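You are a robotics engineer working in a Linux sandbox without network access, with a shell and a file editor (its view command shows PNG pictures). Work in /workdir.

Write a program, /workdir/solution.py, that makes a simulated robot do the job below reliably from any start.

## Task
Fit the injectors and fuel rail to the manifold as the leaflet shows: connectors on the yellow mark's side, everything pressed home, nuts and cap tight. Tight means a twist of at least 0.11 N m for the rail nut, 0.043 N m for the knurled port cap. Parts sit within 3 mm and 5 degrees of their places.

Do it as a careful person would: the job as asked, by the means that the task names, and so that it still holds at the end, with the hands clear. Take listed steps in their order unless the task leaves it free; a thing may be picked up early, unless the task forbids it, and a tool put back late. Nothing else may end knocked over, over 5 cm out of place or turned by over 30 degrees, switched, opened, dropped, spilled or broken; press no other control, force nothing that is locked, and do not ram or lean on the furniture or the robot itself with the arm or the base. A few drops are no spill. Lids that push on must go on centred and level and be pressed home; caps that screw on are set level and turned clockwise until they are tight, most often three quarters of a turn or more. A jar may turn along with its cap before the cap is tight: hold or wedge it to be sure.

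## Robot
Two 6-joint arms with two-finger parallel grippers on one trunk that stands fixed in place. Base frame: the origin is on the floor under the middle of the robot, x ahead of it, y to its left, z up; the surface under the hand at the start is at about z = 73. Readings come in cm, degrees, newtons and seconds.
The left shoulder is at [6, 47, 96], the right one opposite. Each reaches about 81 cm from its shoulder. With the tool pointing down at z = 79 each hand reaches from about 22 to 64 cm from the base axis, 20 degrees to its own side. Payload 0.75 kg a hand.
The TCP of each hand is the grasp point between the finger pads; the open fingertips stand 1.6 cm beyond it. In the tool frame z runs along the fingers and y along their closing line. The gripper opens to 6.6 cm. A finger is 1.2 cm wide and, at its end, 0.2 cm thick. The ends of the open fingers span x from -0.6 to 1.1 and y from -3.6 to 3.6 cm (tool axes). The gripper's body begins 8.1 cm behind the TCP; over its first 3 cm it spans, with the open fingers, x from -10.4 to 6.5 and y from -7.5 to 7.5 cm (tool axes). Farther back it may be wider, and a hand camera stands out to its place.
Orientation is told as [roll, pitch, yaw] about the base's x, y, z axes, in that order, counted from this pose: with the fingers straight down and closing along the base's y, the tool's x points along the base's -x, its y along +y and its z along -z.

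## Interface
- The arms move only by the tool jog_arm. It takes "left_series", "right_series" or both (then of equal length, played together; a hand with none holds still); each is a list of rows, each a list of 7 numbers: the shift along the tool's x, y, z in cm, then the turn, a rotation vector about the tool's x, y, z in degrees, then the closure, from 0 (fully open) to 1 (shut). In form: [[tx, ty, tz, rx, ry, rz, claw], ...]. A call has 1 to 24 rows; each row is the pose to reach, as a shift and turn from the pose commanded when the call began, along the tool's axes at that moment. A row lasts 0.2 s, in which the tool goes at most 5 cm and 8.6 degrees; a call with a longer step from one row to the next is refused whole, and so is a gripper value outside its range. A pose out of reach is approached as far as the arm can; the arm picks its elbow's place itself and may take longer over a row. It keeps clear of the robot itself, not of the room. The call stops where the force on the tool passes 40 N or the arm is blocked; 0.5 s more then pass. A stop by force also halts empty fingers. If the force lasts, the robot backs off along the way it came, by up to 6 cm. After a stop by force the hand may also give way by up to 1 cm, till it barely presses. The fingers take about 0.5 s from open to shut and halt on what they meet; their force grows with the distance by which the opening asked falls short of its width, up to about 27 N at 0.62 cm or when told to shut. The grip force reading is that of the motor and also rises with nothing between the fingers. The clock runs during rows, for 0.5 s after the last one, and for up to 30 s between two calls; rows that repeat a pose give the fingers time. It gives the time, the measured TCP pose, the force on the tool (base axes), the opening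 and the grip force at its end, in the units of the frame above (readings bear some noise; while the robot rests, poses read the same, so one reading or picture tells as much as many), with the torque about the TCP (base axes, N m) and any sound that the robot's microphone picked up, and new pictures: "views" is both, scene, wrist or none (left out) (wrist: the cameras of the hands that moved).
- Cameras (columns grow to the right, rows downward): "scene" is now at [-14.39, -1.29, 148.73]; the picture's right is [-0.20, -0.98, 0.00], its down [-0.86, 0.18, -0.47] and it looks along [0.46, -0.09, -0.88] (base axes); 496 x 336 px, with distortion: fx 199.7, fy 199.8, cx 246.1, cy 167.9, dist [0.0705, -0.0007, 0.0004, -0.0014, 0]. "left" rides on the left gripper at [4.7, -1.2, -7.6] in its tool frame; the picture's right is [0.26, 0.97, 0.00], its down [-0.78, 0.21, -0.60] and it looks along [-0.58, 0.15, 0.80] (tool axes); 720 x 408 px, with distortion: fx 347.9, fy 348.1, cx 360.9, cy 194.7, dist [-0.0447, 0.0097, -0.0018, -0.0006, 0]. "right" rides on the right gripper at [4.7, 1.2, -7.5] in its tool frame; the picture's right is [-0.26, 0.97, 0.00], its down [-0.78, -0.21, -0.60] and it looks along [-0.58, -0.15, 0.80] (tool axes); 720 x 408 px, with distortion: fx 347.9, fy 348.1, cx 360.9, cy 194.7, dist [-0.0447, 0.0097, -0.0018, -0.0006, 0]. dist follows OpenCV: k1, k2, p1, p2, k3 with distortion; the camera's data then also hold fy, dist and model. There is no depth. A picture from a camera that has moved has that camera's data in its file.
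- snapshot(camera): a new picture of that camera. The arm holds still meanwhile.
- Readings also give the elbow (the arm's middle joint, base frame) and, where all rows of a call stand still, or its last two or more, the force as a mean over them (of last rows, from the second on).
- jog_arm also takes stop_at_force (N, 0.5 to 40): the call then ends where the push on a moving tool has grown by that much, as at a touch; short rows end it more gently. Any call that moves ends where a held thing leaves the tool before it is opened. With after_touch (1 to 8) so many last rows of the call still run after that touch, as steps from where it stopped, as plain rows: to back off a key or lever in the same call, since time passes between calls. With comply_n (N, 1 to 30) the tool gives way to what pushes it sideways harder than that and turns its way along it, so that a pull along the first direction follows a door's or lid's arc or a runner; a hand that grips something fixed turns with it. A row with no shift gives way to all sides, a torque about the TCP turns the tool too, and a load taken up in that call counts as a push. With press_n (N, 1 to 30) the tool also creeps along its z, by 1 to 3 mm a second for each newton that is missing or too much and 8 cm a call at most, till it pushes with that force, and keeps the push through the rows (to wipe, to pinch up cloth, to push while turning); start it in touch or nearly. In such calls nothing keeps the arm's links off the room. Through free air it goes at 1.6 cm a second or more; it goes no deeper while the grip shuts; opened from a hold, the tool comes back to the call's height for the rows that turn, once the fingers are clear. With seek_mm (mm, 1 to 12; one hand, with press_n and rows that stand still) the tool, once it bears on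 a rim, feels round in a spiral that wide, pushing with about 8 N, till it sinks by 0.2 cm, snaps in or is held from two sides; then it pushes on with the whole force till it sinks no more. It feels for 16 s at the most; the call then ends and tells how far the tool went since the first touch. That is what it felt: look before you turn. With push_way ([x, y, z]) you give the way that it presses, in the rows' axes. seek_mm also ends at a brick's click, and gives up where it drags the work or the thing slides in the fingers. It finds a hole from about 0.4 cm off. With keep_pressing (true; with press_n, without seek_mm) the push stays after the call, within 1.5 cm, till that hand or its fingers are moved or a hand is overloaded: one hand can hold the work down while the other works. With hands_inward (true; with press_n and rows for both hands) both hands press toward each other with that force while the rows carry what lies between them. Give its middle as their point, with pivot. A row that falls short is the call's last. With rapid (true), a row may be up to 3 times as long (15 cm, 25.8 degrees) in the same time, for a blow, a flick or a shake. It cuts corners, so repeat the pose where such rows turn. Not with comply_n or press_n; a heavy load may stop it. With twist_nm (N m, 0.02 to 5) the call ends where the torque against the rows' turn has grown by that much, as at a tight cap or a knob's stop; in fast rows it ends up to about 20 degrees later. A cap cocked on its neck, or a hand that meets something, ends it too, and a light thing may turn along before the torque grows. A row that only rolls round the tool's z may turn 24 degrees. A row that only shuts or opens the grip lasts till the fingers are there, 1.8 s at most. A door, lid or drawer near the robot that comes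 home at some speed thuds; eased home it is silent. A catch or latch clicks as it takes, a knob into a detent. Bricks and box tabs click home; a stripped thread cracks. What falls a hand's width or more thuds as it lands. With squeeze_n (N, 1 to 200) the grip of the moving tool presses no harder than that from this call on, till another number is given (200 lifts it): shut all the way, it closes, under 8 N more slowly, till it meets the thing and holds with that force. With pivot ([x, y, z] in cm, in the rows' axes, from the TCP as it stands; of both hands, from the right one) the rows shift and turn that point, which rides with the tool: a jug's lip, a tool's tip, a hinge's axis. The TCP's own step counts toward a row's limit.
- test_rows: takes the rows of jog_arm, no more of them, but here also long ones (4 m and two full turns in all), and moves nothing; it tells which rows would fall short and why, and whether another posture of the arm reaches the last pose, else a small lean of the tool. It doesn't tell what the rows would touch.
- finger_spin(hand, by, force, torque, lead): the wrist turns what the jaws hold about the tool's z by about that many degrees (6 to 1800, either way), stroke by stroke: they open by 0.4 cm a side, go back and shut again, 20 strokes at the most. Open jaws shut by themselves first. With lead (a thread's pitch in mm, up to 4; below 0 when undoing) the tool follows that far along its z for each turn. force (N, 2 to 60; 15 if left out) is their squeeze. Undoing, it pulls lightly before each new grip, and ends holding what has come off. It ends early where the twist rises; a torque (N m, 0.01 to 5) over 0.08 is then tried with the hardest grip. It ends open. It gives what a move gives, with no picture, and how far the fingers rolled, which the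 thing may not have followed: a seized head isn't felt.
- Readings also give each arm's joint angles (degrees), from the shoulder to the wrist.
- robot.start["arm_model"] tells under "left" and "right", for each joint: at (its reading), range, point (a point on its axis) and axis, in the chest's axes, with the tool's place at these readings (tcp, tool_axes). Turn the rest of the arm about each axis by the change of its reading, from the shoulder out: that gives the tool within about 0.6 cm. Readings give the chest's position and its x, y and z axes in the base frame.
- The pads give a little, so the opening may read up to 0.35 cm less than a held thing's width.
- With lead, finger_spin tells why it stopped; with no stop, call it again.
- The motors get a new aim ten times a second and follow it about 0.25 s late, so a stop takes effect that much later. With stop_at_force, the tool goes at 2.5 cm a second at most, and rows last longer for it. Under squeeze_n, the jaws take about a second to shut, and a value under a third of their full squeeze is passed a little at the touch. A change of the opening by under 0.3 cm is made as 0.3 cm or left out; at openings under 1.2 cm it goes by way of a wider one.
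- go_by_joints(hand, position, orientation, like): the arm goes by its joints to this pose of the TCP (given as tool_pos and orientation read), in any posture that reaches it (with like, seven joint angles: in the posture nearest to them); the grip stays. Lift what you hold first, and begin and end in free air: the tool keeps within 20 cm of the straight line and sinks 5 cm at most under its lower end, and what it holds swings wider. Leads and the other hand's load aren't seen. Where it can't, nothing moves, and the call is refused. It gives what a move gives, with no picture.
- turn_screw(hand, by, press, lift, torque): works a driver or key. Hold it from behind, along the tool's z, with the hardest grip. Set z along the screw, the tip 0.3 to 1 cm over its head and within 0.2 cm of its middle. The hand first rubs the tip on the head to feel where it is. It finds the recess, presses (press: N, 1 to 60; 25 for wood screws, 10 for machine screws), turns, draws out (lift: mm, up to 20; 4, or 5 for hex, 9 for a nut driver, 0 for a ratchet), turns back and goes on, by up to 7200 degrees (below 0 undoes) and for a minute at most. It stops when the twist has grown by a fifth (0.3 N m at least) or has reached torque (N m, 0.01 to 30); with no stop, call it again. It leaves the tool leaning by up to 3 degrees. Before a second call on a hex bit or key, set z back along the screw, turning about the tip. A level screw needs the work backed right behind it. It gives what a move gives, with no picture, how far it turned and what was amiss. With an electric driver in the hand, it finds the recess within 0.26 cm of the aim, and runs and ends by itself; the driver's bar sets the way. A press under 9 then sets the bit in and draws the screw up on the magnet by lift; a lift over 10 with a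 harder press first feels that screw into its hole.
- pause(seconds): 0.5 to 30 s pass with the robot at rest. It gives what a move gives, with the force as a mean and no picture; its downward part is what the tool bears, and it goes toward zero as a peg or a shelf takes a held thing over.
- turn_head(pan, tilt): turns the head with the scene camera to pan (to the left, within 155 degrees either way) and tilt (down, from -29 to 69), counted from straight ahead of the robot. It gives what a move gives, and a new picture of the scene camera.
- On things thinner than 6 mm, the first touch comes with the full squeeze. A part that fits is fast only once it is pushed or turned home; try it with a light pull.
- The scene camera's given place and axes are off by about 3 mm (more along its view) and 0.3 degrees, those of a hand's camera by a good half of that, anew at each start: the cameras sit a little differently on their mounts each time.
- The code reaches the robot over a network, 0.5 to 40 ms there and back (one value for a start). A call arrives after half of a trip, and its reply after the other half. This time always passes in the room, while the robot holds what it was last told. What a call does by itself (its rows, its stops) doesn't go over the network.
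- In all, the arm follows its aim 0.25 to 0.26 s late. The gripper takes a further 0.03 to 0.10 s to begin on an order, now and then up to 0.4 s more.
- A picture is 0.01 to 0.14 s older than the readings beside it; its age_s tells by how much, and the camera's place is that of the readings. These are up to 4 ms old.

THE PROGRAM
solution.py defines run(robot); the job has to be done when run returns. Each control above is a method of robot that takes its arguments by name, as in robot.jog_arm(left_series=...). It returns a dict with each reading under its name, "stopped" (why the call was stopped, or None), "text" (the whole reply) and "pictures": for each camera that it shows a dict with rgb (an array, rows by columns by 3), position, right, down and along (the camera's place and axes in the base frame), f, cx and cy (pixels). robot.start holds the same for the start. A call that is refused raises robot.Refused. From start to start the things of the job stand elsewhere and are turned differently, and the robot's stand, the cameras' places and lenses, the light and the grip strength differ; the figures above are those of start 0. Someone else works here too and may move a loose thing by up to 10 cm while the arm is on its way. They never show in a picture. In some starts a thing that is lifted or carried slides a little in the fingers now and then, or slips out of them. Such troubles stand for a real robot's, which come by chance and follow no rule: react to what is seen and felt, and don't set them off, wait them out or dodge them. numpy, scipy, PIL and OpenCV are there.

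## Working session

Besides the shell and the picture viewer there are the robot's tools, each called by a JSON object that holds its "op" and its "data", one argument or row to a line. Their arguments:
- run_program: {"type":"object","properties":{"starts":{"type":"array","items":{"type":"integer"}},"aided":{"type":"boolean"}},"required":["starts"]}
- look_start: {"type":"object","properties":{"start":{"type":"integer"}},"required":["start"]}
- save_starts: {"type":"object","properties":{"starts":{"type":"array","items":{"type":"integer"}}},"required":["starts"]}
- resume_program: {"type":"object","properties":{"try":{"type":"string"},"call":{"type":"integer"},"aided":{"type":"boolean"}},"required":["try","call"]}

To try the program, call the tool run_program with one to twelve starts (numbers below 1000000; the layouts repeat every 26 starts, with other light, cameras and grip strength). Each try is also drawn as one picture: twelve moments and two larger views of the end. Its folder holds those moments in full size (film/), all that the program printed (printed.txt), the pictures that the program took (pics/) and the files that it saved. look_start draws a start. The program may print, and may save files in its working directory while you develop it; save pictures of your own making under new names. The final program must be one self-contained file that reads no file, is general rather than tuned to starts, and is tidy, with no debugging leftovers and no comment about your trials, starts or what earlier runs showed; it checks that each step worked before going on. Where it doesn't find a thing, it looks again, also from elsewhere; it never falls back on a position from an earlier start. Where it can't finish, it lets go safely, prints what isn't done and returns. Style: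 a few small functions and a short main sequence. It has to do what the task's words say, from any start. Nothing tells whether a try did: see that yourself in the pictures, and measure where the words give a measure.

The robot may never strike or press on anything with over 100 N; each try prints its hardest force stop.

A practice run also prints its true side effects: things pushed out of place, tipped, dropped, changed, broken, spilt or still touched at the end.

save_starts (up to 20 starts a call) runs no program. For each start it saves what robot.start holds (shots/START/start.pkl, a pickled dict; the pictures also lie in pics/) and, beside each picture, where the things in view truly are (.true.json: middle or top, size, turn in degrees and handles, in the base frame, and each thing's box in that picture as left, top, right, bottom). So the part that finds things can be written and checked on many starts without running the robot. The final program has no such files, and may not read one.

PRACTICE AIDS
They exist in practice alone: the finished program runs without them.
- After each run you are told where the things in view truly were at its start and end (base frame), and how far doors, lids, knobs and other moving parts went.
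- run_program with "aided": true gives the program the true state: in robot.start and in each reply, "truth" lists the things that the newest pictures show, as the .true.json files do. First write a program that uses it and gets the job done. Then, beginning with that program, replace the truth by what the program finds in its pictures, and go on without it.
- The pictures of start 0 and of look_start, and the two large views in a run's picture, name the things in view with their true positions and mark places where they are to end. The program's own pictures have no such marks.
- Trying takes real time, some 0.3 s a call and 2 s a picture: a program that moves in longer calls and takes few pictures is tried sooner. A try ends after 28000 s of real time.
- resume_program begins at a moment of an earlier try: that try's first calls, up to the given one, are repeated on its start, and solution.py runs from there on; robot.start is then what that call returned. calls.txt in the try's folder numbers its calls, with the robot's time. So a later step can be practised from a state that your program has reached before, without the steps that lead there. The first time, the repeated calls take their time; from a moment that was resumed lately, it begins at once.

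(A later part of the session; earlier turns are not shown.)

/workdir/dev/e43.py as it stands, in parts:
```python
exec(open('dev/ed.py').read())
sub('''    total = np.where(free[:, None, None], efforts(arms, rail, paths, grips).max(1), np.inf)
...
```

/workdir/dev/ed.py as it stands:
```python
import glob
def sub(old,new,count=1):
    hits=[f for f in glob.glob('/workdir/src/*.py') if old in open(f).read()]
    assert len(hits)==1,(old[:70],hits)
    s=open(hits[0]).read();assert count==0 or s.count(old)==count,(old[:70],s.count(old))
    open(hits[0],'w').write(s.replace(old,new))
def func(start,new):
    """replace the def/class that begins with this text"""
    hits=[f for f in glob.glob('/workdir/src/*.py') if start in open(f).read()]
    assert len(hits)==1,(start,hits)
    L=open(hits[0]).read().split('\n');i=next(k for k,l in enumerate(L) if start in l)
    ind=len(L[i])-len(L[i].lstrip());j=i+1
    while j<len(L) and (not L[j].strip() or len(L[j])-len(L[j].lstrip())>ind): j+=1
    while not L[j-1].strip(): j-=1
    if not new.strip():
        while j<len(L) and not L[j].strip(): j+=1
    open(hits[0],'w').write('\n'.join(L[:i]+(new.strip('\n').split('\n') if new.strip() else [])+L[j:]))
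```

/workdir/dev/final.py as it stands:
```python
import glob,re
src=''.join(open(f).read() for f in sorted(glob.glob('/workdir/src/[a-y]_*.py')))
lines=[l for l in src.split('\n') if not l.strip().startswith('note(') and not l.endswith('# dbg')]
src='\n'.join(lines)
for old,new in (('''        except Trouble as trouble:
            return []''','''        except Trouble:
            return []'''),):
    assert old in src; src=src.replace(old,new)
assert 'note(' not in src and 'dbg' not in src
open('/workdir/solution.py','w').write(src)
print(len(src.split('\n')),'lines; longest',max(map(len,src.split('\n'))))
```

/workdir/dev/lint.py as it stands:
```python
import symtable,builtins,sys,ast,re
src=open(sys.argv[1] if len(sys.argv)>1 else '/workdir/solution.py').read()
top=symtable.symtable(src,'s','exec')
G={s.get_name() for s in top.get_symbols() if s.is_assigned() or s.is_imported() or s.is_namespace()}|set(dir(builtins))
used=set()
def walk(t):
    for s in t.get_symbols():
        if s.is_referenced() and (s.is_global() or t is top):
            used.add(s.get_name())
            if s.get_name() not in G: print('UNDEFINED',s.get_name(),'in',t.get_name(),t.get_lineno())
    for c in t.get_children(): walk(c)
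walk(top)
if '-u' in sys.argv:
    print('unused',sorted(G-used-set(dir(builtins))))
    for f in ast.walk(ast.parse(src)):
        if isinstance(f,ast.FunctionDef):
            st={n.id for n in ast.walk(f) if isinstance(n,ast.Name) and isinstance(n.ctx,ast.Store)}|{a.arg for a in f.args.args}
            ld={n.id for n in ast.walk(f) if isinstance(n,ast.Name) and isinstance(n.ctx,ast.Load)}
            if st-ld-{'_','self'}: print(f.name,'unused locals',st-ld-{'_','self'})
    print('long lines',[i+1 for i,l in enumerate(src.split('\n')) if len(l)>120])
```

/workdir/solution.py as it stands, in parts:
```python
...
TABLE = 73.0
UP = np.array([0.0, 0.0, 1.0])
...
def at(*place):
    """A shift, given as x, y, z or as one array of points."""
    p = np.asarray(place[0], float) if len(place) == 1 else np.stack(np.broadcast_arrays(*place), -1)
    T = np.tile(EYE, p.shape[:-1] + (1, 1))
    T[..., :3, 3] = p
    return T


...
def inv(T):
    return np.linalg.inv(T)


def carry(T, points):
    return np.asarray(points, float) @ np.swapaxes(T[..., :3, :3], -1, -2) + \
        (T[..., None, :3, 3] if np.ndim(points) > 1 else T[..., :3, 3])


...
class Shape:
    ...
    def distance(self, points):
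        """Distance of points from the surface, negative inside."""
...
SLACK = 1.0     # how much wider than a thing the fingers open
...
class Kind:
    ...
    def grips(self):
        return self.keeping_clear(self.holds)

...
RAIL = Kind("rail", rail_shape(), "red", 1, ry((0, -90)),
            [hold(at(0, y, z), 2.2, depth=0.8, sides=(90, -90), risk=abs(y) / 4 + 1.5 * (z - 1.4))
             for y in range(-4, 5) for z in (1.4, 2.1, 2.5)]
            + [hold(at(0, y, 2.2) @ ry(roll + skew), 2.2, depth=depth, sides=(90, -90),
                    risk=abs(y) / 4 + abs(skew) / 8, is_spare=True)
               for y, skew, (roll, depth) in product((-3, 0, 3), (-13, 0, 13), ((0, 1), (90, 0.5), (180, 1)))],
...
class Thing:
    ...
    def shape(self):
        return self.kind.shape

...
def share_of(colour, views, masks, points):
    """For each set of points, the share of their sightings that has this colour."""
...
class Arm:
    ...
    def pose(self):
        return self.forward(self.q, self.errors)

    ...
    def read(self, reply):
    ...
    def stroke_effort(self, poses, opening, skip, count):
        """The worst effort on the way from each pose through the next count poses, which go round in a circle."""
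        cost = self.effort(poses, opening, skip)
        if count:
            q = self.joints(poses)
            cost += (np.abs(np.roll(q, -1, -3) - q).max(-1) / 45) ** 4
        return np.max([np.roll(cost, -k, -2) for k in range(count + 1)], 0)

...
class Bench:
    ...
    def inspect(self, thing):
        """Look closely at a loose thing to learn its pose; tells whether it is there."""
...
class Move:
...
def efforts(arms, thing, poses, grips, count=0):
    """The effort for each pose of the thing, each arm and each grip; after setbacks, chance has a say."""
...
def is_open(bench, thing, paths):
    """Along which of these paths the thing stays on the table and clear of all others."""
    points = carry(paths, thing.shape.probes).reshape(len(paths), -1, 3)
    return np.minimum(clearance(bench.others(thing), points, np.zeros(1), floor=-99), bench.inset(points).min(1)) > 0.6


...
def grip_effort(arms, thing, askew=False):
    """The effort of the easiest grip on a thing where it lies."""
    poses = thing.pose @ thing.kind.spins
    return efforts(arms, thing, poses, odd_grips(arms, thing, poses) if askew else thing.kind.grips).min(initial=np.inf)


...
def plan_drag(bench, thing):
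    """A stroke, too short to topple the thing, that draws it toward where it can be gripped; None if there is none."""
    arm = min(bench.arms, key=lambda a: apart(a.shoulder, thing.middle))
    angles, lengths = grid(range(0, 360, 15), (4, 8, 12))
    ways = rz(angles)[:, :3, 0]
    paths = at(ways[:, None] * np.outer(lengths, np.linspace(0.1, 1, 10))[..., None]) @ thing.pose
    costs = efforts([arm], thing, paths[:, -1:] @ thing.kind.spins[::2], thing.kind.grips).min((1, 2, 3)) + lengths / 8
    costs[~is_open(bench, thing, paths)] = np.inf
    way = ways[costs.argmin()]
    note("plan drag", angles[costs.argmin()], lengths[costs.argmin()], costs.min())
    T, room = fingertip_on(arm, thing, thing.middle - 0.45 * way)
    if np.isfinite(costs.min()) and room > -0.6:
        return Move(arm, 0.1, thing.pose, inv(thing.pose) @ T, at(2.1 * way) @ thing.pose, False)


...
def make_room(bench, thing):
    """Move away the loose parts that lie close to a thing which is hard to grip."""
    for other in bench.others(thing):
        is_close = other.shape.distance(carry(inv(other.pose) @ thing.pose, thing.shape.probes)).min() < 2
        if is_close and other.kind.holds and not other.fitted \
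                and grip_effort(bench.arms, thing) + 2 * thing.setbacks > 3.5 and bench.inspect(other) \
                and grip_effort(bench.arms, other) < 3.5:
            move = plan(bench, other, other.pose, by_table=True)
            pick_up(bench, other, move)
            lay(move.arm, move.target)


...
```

```bash
cd /workdir; cp -r src dev/src_054; sed -n 1,140p src/b_shapes.py; sed -n 174,208p src/b_shapes.py; cat src/c_vision.py
```

```text
# ---------------------------------------------------------------- models of the things

class Shape:
    """Coloured cylinders and boxes, with the edges that they show in a picture."""

    def __init__(self, step, bore=0.0):
        self.step, self.bore = step, bore       # the spacing of points; the radius of a hole along z
        self.solids, self.lines, self.flanks = [], [], []

    def spread(self, length, least=2):
        n = max(least, round(length / self.step))
        return (np.arange(n) + 0.5) / n

    def line(self, a, b):
        t = self.spread(apart(a, b))
        self.lines.append((a + np.outer(t, b - a), np.tile(unit(b - a), (len(t), 1))))

    def circle(self, T, radius):
        around = T @ rz(360 * self.spread(6.3 * radius, 12))
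        self.lines.append((carry(around, (radius, 0, 0)), around[:, :3, 1]))

    def cylinder(self, colour, radius, z0, z1, T=EYE, rims=(0, 1), flanks=True):
        self.solids.append((colour, T @ at(0, 0, (z0 + z1) / 2), np.array([radius, radius, (z1 - z0) / 2]), True))
        for end in rims:
            self.circle(T @ at(0, 0, (z0, z1)[end]), radius)
        if flanks:
            along = T @ at(0, 0, z0 + (z1 - z0) * self.spread(z1 - z0))
            self.flanks.append((along[:, :3, 3], T[:3, 2], radius))

    def box(self, colour, low, high, T=EYE, edges=(0, 1, 2)):
        """A box that shows its edges along the given axes."""
        self.solids.append((colour, T @ at(np.add(low, high) / 2), np.subtract(high, low) / 2, False))
        corners = carry(T, list(product(*zip(low, high))))
        for i, bit in product(range(8), (4 >> axis for axis in edges)):
            if not i & bit:
                self.line(corners[i], corners[i + bit])

    def chamfered_box(self, colour, low, high, T, chamfer):
        for inset in chamfer * (1 - np.eye(3)):
            self.box(colour, low + inset, high - inset, T, np.flatnonzero(inset))

    def distance(self, points):
        """Distance of points from the surface, negative inside."""
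        best, columns = np.inf, points.reshape(-1, 3).T.copy()
        for _, T, half, is_round in self.solids:
            p = np.abs(T[:3, :3].T @ (columns - T[:3, 3:]))
            d = [np.sqrt(p[0] ** 2 + p[1] ** 2), p[2]] - half[1:, None] if is_round else p - half[:, None]
            best = np.minimum(best, np.sqrt((np.maximum(d, 0) ** 2).sum(0)) + np.minimum(d.max(0), 0))
        return best.reshape(points.shape[:-1])

    def hides(self, points, eye, grow=-0.03):
        """Which of the points the shape hides from the eye."""
        hidden = np.zeros(points.shape[:-1], bool)
        for _, T, half, is_round in self.solids:
            half = half + grow
            p, d = (points - T[:3, 3]) @ T[:3, :3], (eye - points) @ T[:3, :3] + 1e-9
            a, b = (-half - p) / d, (half - p) / d
            enter, leave = np.minimum(a, b).max(-1), np.maximum(a, b).min(-1)
            if is_round:
                A, B = (d[..., :2] ** 2).sum(-1), (p * d)[..., :2].sum(-1)
                root = np.sqrt(np.maximum(B * B - A * ((p[..., :2] ** 2).sum(-1) - half[0] ** 2), 0))
                enter, leave = np.maximum(enter, (-B - root) / A), np.minimum(leave, (root - B) / A)
            enter, leave = np.maximum(enter, 0), np.minimum(leave, 1)
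            if self.bore:
                ends = p[..., :2] + d[..., :2] * np.array([enter, leave])[..., None]
                leave = leave * (np.linalg.norm(ends, axis=-1).max(0) > self.bore + 0.01)
            hidden |= enter < leave
        return hidden

    def edges(self, eye):
        """Points on the edges seen from the eye, and the edges' directions."""
        lines = list(self.lines)
        for (middle, axis, radius), sign in product(self.flanks, (1, -1)):
            out = eye - middle[0] - axis * (axis @ (eye - middle[0]))
            k = min(radius / np.linalg.norm(out), 1)
            offset = radius * (k * unit(out) + sign * np.sqrt(1 - k * k) * np.cross(axis, unit(out)))
            lines.append((middle + offset, np.tile(axis, (len(middle), 1))))
        points, ways = map(np.concatenate, zip(*lines))
        seen = ~self.hides(points, eye)
        return points[seen], ways[seen]

    @cached_property
    def skin(self):
        """Points all over the surface, with their normals and colours."""
        points, normals, colours = [], [], []
        for colour, T, half, is_round in self.solids:
            faces = half.prod() / half
            n = int(8 * faces.sum() / self.step ** 2) + 8
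            p, normal = RANDOM.uniform(-1, 1, (n, 3)), np.eye(3)[RANDOM.choice(3, n, p=faces / faces.sum())]
            normal *= np.sign(p)
            p = np.where(normal != 0, normal, p)
            if is_round:
                p[:, :2] = unit(p[:, :2]) * np.abs(p[:, :2]).max(1, keepdims=True)
                normal[:, :2] = p[:, :2] * (normal[:, 2:] == 0)
            points.append(carry(T, p * half))
            normals.append(normal @ T[:3, :3].T)
            colours.append(np.full(n, list(COLOURS).index(colour)))
        points, normals, colours = map(np.concatenate, (points, normals, colours))
        outside = (self.distance(points + 0.02 * normals) > 0) & (apart(points[:, :2], 0) >= self.bore)
        keep = RANDOM.permutation(np.flatnonzero(outside))
        return points[keep], normals[keep], colours[keep]

    @cached_property
    def probes(self):
        """Some points of the surface, as far apart as can be, that stand for the shape among obstacles."""
        points, gaps = self.skin[0], np.inf
        chosen = [points[0]]
        while len(chosen) < 80:
            gaps = np.minimum(gaps, apart(points, chosen[-1]))
            chosen.append(points[gaps.argmax()])
        return np.array(chosen)

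    @cached_property
    def hulls(self):
        """The corners of each solid."""
        rim = np.concatenate([carry(rz(np.arange(0, 360, 30)), (1, 0, z)) for z in (-1, 1)])
        cube = grid(*[(-1, 1)] * 3).T
        return [carry(T, half * (rim if is_round else cube)) for _, T, half, is_round in self.solids]

    @cached_property
    def corners(self):
        return np.concatenate(self.hulls)

    @cached_property
    def bounds(self):
        return self.corners.min(0), self.corners.max(0)

    @cached_property
    def middle(self):
        return np.mean(self.bounds, 0)


PORTS = at(0, np.array([-12, -4, 4, 12]), 0)
STUDS = at(4.2, np.array([-8, 8]), 0)
PORT_TOP, POST_TOP, STUD_TOP = 4.33, 8.97, 13.25
RAIL_TOP, RAIL_END = 3.3, 14.3




def injector_shape():
    s = Shape(0.15)
    s.cylinder("grey", 0.43, 0, 1.75, rims=(0,))
    s.cylinder("grey", 0.82, 1.75, 3.14, rims=(0,))
    s.cylinder("glossy", 0.83, 3.14, 5.3)
    s.cylinder("glossy", 0.516, 5.3, 6.9, rims=())
    s.cylinder("glossy", 0.455, 6.9, 7.0, rims=(1,), flanks=False)
    s.cylinder("blue", 0.53, 6.18, 6.56, flanks=False)
    s.cylinder("blue", 0.66, 6.26, 6.48, rims=(), flanks=False)
    s.circle(at(0, 0, 6.37), 0.688)
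    s.chamfered_box("green", (-2.82, -0.85, -0.535), (-0.42, 0.85, 0.535), at(0, 0, 3.9) @ ry(20), 0.16)
    return s


def regulator_shape():
    s = Shape(0.2)
    s.cylinder("grey", 0.52, 0, 1.3, rims=(0,))
    s.cylinder("dark", 0.66, 0.3, 0.56)
    s.cylinder("brass", 1.81, 1.3, 3.55)
    s.cylinder("brass", 2.07, 2.27, 2.53)
    s.cylinder("brass", 1.3, 3.55, 4.05, rims=(1,), flanks=False)
    s.cylinder("brass", 0.24, 4.05, 5.15)
    return s


def ring_shape(colour, radius, height, bore):
    s = Shape(0.12, bore)
    s.cylinder(colour, radius, 0, height)
    for z, flare in ((0, 0.06), (0.09, 0), (height - 0.09, 0), (height, 0.06)):
        s.circle(at(0, 0, z), bore + flare)
    return s




# ---------------------------------------------------------------- pictures

# Each colour as ranges of log(red / green), log(blue / green) and log brightness against the table.
COLOURS = {
    "table": ((-0.9, -0.1), (0.1, 0.6), (-0.95, 0.4)),
    "light": ((-0.1, 0.15), (-0.2, 0.08), (-0.25, 2)),
    "white": ((-0.1, 0.15), (-0.2, 0.08), (-0.1, 2)),
    "grey": ((-0.11, 0.2), (-0.2, 0.1), (-1.2, 2)),
    "dark": ((-0.6, 0.25), (-0.2, 0.5), (-4, -0.6)),
    "glossy": ((-0.11, 0.2), (-0.2, 0.12), (-4, 0.5)),
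    "red": ((0.45, 3), (-0.15, 0.4), (-4, 1)),
    "orange": ((0.45, 2), (-1.2, -0.12), (-2.5, 1)),
    "brass": ((-0.1, 0.4), (-2, -0.2), (-2, 2)),
    "wood": ((0.05, 0.35), (-0.6, -0.15), (-1, 1)),
    "yellow": ((-0.05, 0.35), (-3, -0.35), (-0.6, 2)),
    "green": ((-2, -0.2), (-0.8, -0.05), (-2.5, 1)),
    "blue": ((-3, -0.4), (0.4, 2), (-1.6, 0.2)),
}
TABLE_TINT = np.array([0.82, 1.0, 1.21])


class View:
    """A picture with its camera's pose, and a mask of what the robot's own fingers leave free."""

    def __init__(self, picture):
        self.rgb = picture["rgb"]
        self.focus, self.centre = np.array([picture["f"], picture["fy"]]), np.array([picture["cx"], picture["cy"]])
        self.dist = np.array(picture["dist"], float)
        self.pose = at(picture["position"])
        axes = np.transpose([picture["right"], picture["down"], picture["along"]])
        self.pose[:3, :3] = Rotation.from_matrix(axes).as_matrix()
        self.free = np.ones(self.rgb.shape[:2], np.uint8)

    @property
    def eye(self):
        return self.pose[:3, 3]

    @property
    @lru_cache(6)
    def smooth(self):
        return cv2.GaussianBlur(np.float32(255 * np.linspace(0, 1, 256) ** 0.8)[self.rgb], (0, 0), 0.8)

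    @property
    @lru_cache(3)
    def edge_maps(self):
        """For each of eight directions, a blurred map of the edges across it."""
        gx, gy = cv2.Sobel(self.smooth, -1, 1, 0) / 8, cv2.Sobel(self.smooth, -1, 0, 1) / 8
        xx, xy, yy = (np.einsum("ijk,ijk->ij", a, b) for a, b in ((gx, gx), (gx, gy), (gy, gy)))
        slopes = [np.sqrt(np.abs(c * c * xx + 2 * c * s * xy + s * s * yy))
                  for c, s in np.float32(rz(np.arange(8) * 22.5)[:, :2, 0])]
        edges = (np.maximum(slopes[k] - 1.5 * slopes[k - 4], 0) for k in range(8))
        maps = (cv2.GaussianBlur(edge / (edge + 4) * self.free, (0, 0), 2.5) for edge in edges)
        return np.array([near - cv2.blur(near, (31, 31)) for near in maps])

    @cached_property
    def colours(self):
        """For each pixel, one bit for each colour that it has."""
        rgb = cv2.GaussianBlur(self.rgb.astype(np.float32), (0, 0), 0.7) + 4
        r, g, b = rgb.transpose(2, 0, 1)
        table = (b > 1.25 * r) & (g > 1.05 * r) & (b > 1.05 * g) & (b > 70) & (self.free > 0)
        tint = np.median(rgb[table], 0) if table.sum() > 3000 else 140 * TABLE_TINT
        r, g, b = np.log(rgb * np.float32(TABLE_TINT / tint)).transpose(2, 0, 1)
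        hues = np.dstack([r - g, b - g, g])
        return sum(np.uint16(cv2.inRange(hues, *zip(*ranges)) & 1) << k for k, ranges in enumerate(COLOURS.values()))

    def shows(self, colour):
        return np.uint8(self.colours >> list(COLOURS).index(colour) & 1)

    def project(self, points):
        p = (points - self.eye) @ self.pose[:3, :3]
        x, y = np.moveaxis(np.clip(p[..., :2] / np.maximum(p[..., 2:], 0.2), -2, 2), -1, 0)
        k1, k2, p1, p2, _ = self.dist
        r = x * x + y * y
        k = 1 + k1 * r + k2 * r * r + 2 * (p1 * y + p2 * x)
        return np.stack([x * k + p2 * r, y * k + p1 * r], -1) * self.focus + self.centre

    def on_level(self, pixels, z):
        """Where the rays through the pixels reach this height."""
        flat = cv2.undistortPoints(((pixels - self.centre) / self.focus).reshape(-1, 1, 2), np.eye(3), self.dist)
        rays = np.c_[flat[:, 0], np.ones(len(flat))] @ self.pose[:3, :3].T
        return self.eye + rays * (z - self.eye[2]) / np.minimum(rays[:, 2:], -1e-3)

    def cells(self, pixels):
        """Row and column of each pixel, and whether it is free to see."""
        size = np.array(self.free.shape[::-1])
        u, v = np.moveaxis(np.clip(pixels + 0.5, 0, size - 1).astype(int), -1, 0)
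        return v, u, (self.free[v, u] > 0) & ((pixels > 2) & (pixels < size - 3)).all(-1)

    def sees(self, points):
        return self.cells(self.project(points))[2]

    def without(self, hulls, T):
        """The mask of free pixels, less the outlines of these convex bodies at this pose."""
        free = self.free.copy()
        for corners in hulls:
            outline = cv2.convexHull(self.project(carry(T, corners)).round().astype(np.int32))
            cv2.fillPoly(free, [outline], 0)
            cv2.polylines(free, [outline], True, 0, 5)
        return free

    def outline(self, shape, T, blockers=(), anywhere=False):
        """The shape's visible edge points, their pixels and the edges' normals in the picture."""
        points, ways = shape.edges(carry(inv(T), self.eye))
        points, ways = carry(T, points), ways @ T[:3, :3].T
        pixels = self.project(points)
        tangents = self.project(points + 0.01 * ways) - pixels
        length = np.linalg.norm(tangents, axis=1) * apart(points, self.eye) * 100 / self.focus[0]
        seen = (self.cells(pixels)[2] | anywhere) & (length > 0.1 + np.arange(len(points)) * 0.5 % 0.81)
        seen[seen] = ~hidden(points[seen], self.eye, blockers)
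        return points[seen], pixels[seen], unit(tangents[seen])[:, ::-1] * (1, -1)

    def steps(self, pixels, normals, reach):
        """Offsets and strengths of the colour steps met along each normal."""
        offsets = np.arange(-reach - 1, reach + 1.1, 0.5)
        profile, image = 0, self.smooth
        for aside in (-1.2, 0, 1.2):
            start = pixels + aside * normals[:, ::-1] * (1, -1)
            line = (start[:, None] + normals[:, None] * offsets[:, None]).astype(np.float32)
            profile = profile + cv2.remap(image, line, None, cv2.INTER_LINEAR, borderMode=cv2.BORDER_REPLICATE)
        slope = np.linalg.norm(profile[:, 2:] - profile[:, :-2], axis=2) / 5.2
        before, here, after = slope[:, :-2], slope[:, 1:-1], slope[:, 2:]
        peak = (here >= before) & (here > after) & (here > 2)
        nudge = 0.25 * (before - after) / np.minimum(before - 2 * here + after, -1e-6)
        return offsets[2:-2] + np.where(peak, nudge, 0), np.where(peak, here / (here + 6), 0)

    def flow(self, points, pivot):
        """How far the points move in the picture for each unit of a twist about the pivot."""
        moved = carry(twist(0.01 * np.eye(6), pivot), points)
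        return np.moveaxis(self.project(moved) - self.project(points), 0, -1) * 100


def hidden(points, eye, things, grow=-0.03):
    result = np.zeros(len(points), bool)
    for thing in things:
        back = inv(thing.pose)
        result |= thing.shape.hides(carry(back, points), carry(back, eye), grow)
    return result


def fit_edges(views, shape, T, doubt, pivot=None, blockers=(), reaches=(8, 4, 3)):
    """Move the shape's edges onto those in the pictures; gives the pose and the share that matches.

    doubt tells how far the pose may be off, in degrees and cm: one figure each, or three.
    """
    pivot = carry(T, shape.middle) if pivot is None else pivot
    prior, x = np.diag(np.repeat(doubt, 6 // len(doubt)) ** -2.0), np.zeros(6)
    for reach in reaches:
        found = []
        for view in views:
            points, pixels, normals = view.outline(shape, twist(x, pivot) @ T, blockers)
            if len(points) > 5:
                flow = np.einsum("ni,nij->nj", normals, view.flow(points, pivot + x[3:]))
                found.append((*view.steps(pixels, normals, reach), flow))
        if not found:
            return T, 0.0
        offsets, strengths, flow = map(np.concatenate, zip(*found))
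        dx = np.zeros(6)
        for blur in np.geomspace(reach / 2, max(reach / 5, 0.7), 6):
            weights = strengths * np.exp(-0.5 * ((offsets - (flow @ dx)[:, None]) / blur) ** 2)
            total = weights.sum(1)
            match = total / (total + 0.15)
            pull = flow.T * match / (4 * blur ** 2)
            dx = np.linalg.solve(pull @ flow + prior, pull @ ((weights * offsets).sum(1) / (total + 1e-9)) - prior @ x)
        x += dx
    return twist(x, pivot) @ T, match.sum() / max(len(match), 40)


def edge_scores(view, shape, poses):
    """How well the shape's edges match the picture at each of many poses near the first."""
    points, _, normals = view.outline(shape, poses[0], anywhere=True)
    pick = RANDOM.permutation(len(points))[:400]
    bins = np.round(np.arctan2(normals[pick, 1], normals[pick, 0]) * 8 / np.pi).astype(int) % 8
    scores = []
    for part in np.array_split(poses @ inv(poses[0]), len(poses) // 400 + 1):
        v, u, seen = view.cells(view.project(carry(part, points[pick])))
        scores.append((view.edge_maps[bins, v, u] * seen).sum(1) / (len(pick) + 20))
    return np.concatenate(scores)


def colour_scores(views, shape, poses, exact=False):
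    """How well the shape's colours fill its outline, and end there, at each pose: from -1 to 1.

    Only an exact score takes account of how the shape hides itself.
    """
    points, normals, colours = (a[:1200 if exact else 240] for a in shape.skin)
    total = count = 0
    for view in views:
        eyes = carry(inv(poses), view.eye)[:, None]
        facing = (unit(eyes - points) * normals).sum(-1)
        rim = (np.abs(facing) < 0.2) & (colours > 0)
        weights = np.where(rim, 0.6, np.maximum(facing, 0))
        halo = max(1.5 * shape.step, 2.5 * apart(eyes[0, 0], points[0]) / view.focus[0])
        probes = points + halo * rim[..., None] * normals
        if exact:
            weights = weights * ~shape.hides(probes + rim[..., None] * (probes - eyes), eyes)
        v, u, seen = view.cells(view.project(carry(poses, probes)))
        bits = view.colours[v, u]
        match = (bits >> colours & 1) - ((bits & 1) == (colours > 0))
        total += (weights * seen * match * np.where(rim, -1, 1)).sum(1)
        count += (weights * np.maximum(seen, 0.1 if exact else 0.5)).sum(1)
    return total / count


def search(views, shape, poses, doubt, floor=TABLE):
    """Start from many poses and breed the one whose colours match best, above the floor."""
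    for scale in (1, 0.7, 0.5, 0.3, 0.2, 0.1):
        sunk = np.maximum(floor - 0.1 - carry(poses, shape.corners)[..., 2].min(1), 0)
        scores = colour_scores(views, shape, poses) - 0.5 * sunk
        best = poses[np.argsort(-scores)[:15]]
        parents = np.repeat(best, 15, 0)
        x = RANDOM.normal(size=(len(parents), 6)) * np.repeat(doubt, 6 // len(doubt)) * scale
        poses = np.concatenate([best, twist(x, carry(parents, shape.middle)) @ parents])
    return best[0], scores.max()
```

```bash
cd /workdir; python3 dev/final.py; python3 dev/lint.py; awk 'length>120{print FILENAME":"FNR": "length": "$0}' solution.py; grep -n -i -e 'open(' -e 'pickle' -e 'truth' -e 'start [0-9]' -e 'trial' -e 'layout' solution.py
```

```text
2024 lines; longest 127
solution.py:731: 127:     sure *= np.minimum(2 * share_of("table", views, masks, places[:, None] * (1, 1, 0) + TABLE * UP + ring) + 0.4 * telling, 1)
solution.py:1395: 123:         costs[..., a, alike] = arm.stroke_effort(poses[..., None, :, :] @ grips.pose[alike], width + SLACK, [thing], count)
solution.py:1484: 121:     onward = np.where(is_open(bench, rail, paths), efforts(arms, rail, paths[:, -1], RAIL.grips).min((1, 2)) / 4, np.inf)
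solution.py:1548: 122:             move = Move(bench.arms[a], grips.width[g], thing.pose, inv(thing.pose) @ poses[k] @ grips.pose[g], thing.pose)
1473:def is_open(bench, thing, paths):
1484:    onward = np.where(is_open(bench, rail, paths), efforts(arms, rail, paths[:, -1], RAIL.grips).min((1, 2)) / 4, np.inf)
1520:    costs[~is_open(bench, thing, paths)] = np.inf
```

```bash
cd /workdir; cat > /tmp/e.py <<'E'
exec(open('dev/ed.py').read())
sub('''    sure *= np.minimum(2 * share_of("table", views, masks, places[:, None] * (1, 1, 0) + TABLE * UP + ring) + 0.4 * telling, 1)
''','''    on_table = share_of("table", views, masks, places[:, None] * (1, 1, 0) + TABLE * UP + ring)
    sure *= np.minimum(2 * on_table + 0.4 * telling, 1)
''')
sub('''        costs[..., a, alike] = arm.stroke_effort(poses[..., None, :, :] @ grips.pose[alike], width + SLACK, [thing], count)
''','''        tools = poses[..., None, :, :] @ grips.pose[alike]
        costs[..., a, alike] = arm.stroke_effort(tools, width + SLACK, [thing], count)
''')
sub('''    onward = np.where(is_open(bench, rail, paths), efforts(arms, rail, paths[:, -1], RAIL.grips).min((1, 2)) / 4, np.inf)
''','''    onward = efforts(arms, rail, paths[:, -1], RAIL.grips).min((1, 2)) / 4
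    onward[~is_open(bench, rail, paths)] = np.inf
''')
sub('''            move = Move(bench.arms[a], grips.width[g], thing.pose, inv(thing.pose) @ poses[k] @ grips.pose[g], thing.pose)
''','''            grip = inv(thing.pose) @ poses[k] @ grips.pose[g]
            move = Move(bench.arms[a], grips.width[g], thing.pose, grip, thing.pose)
''')
sub('''        is_hard = grip_effort(bench.arms, thing) > limit and \\
            (thing.kind.size < 3 or np.isinf(grip_effort(bench.arms, thing, askew=True)))
        move = is_hard and plan_drag(bench, thing)
        if not move:
''','''        if grip_effort(bench.arms, thing) < limit:
            return
        if thing.kind.size > 3 and np.isfinite(grip_effort(bench.arms, thing, askew=True)):
            return
        move = plan_drag(bench, thing)
        if not move:
''')
sub('''        is_close = other.shape.distance(carry(inv(other.pose) @ thing.pose, thing.shape.probes)).min() < 2
        if is_close and other.kind.holds and not other.fitted \\
                and grip_effort(bench.arms, thing) + 2 * thing.setbacks > 3.5 and bench.inspect(other) \\
                and grip_effort(bench.arms, other) < 3.5:
''','''        gap = other.shape.distance(carry(inv(other.pose) @ thing.pose, thing.shape.probes)).min()
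        if gap > 2 or other.fitted or not other.kind.holds or grip_effort(bench.arms, thing) + 2 * thing.setbacks < 3.5:
            continue
        if bench.inspect(other) and grip_effort(bench.arms, other) < 3.5:
''')
sub('''    if np.isfinite(costs.min()) and room > -0.6:
        return Move(arm, 0.1, thing.pose, inv(thing.pose) @ T, at(2.1 * way) @ thing.pose, False)
''','''    if np.isinf(costs.min()) or room < -0.6:
        return None
    return Move(arm, 0.1, thing.pose, inv(thing.pose) @ T, at(2.1 * way) @ thing.pose, False)
''')
E
python3 /tmp/e.py; python3 dev/final.py; python3 dev/lint.py; python3 -m py_compile solution.py; cp -r src dev/src_055; cp solution.py dev/final_055.py
```

```text
2031 lines; longest 120
```

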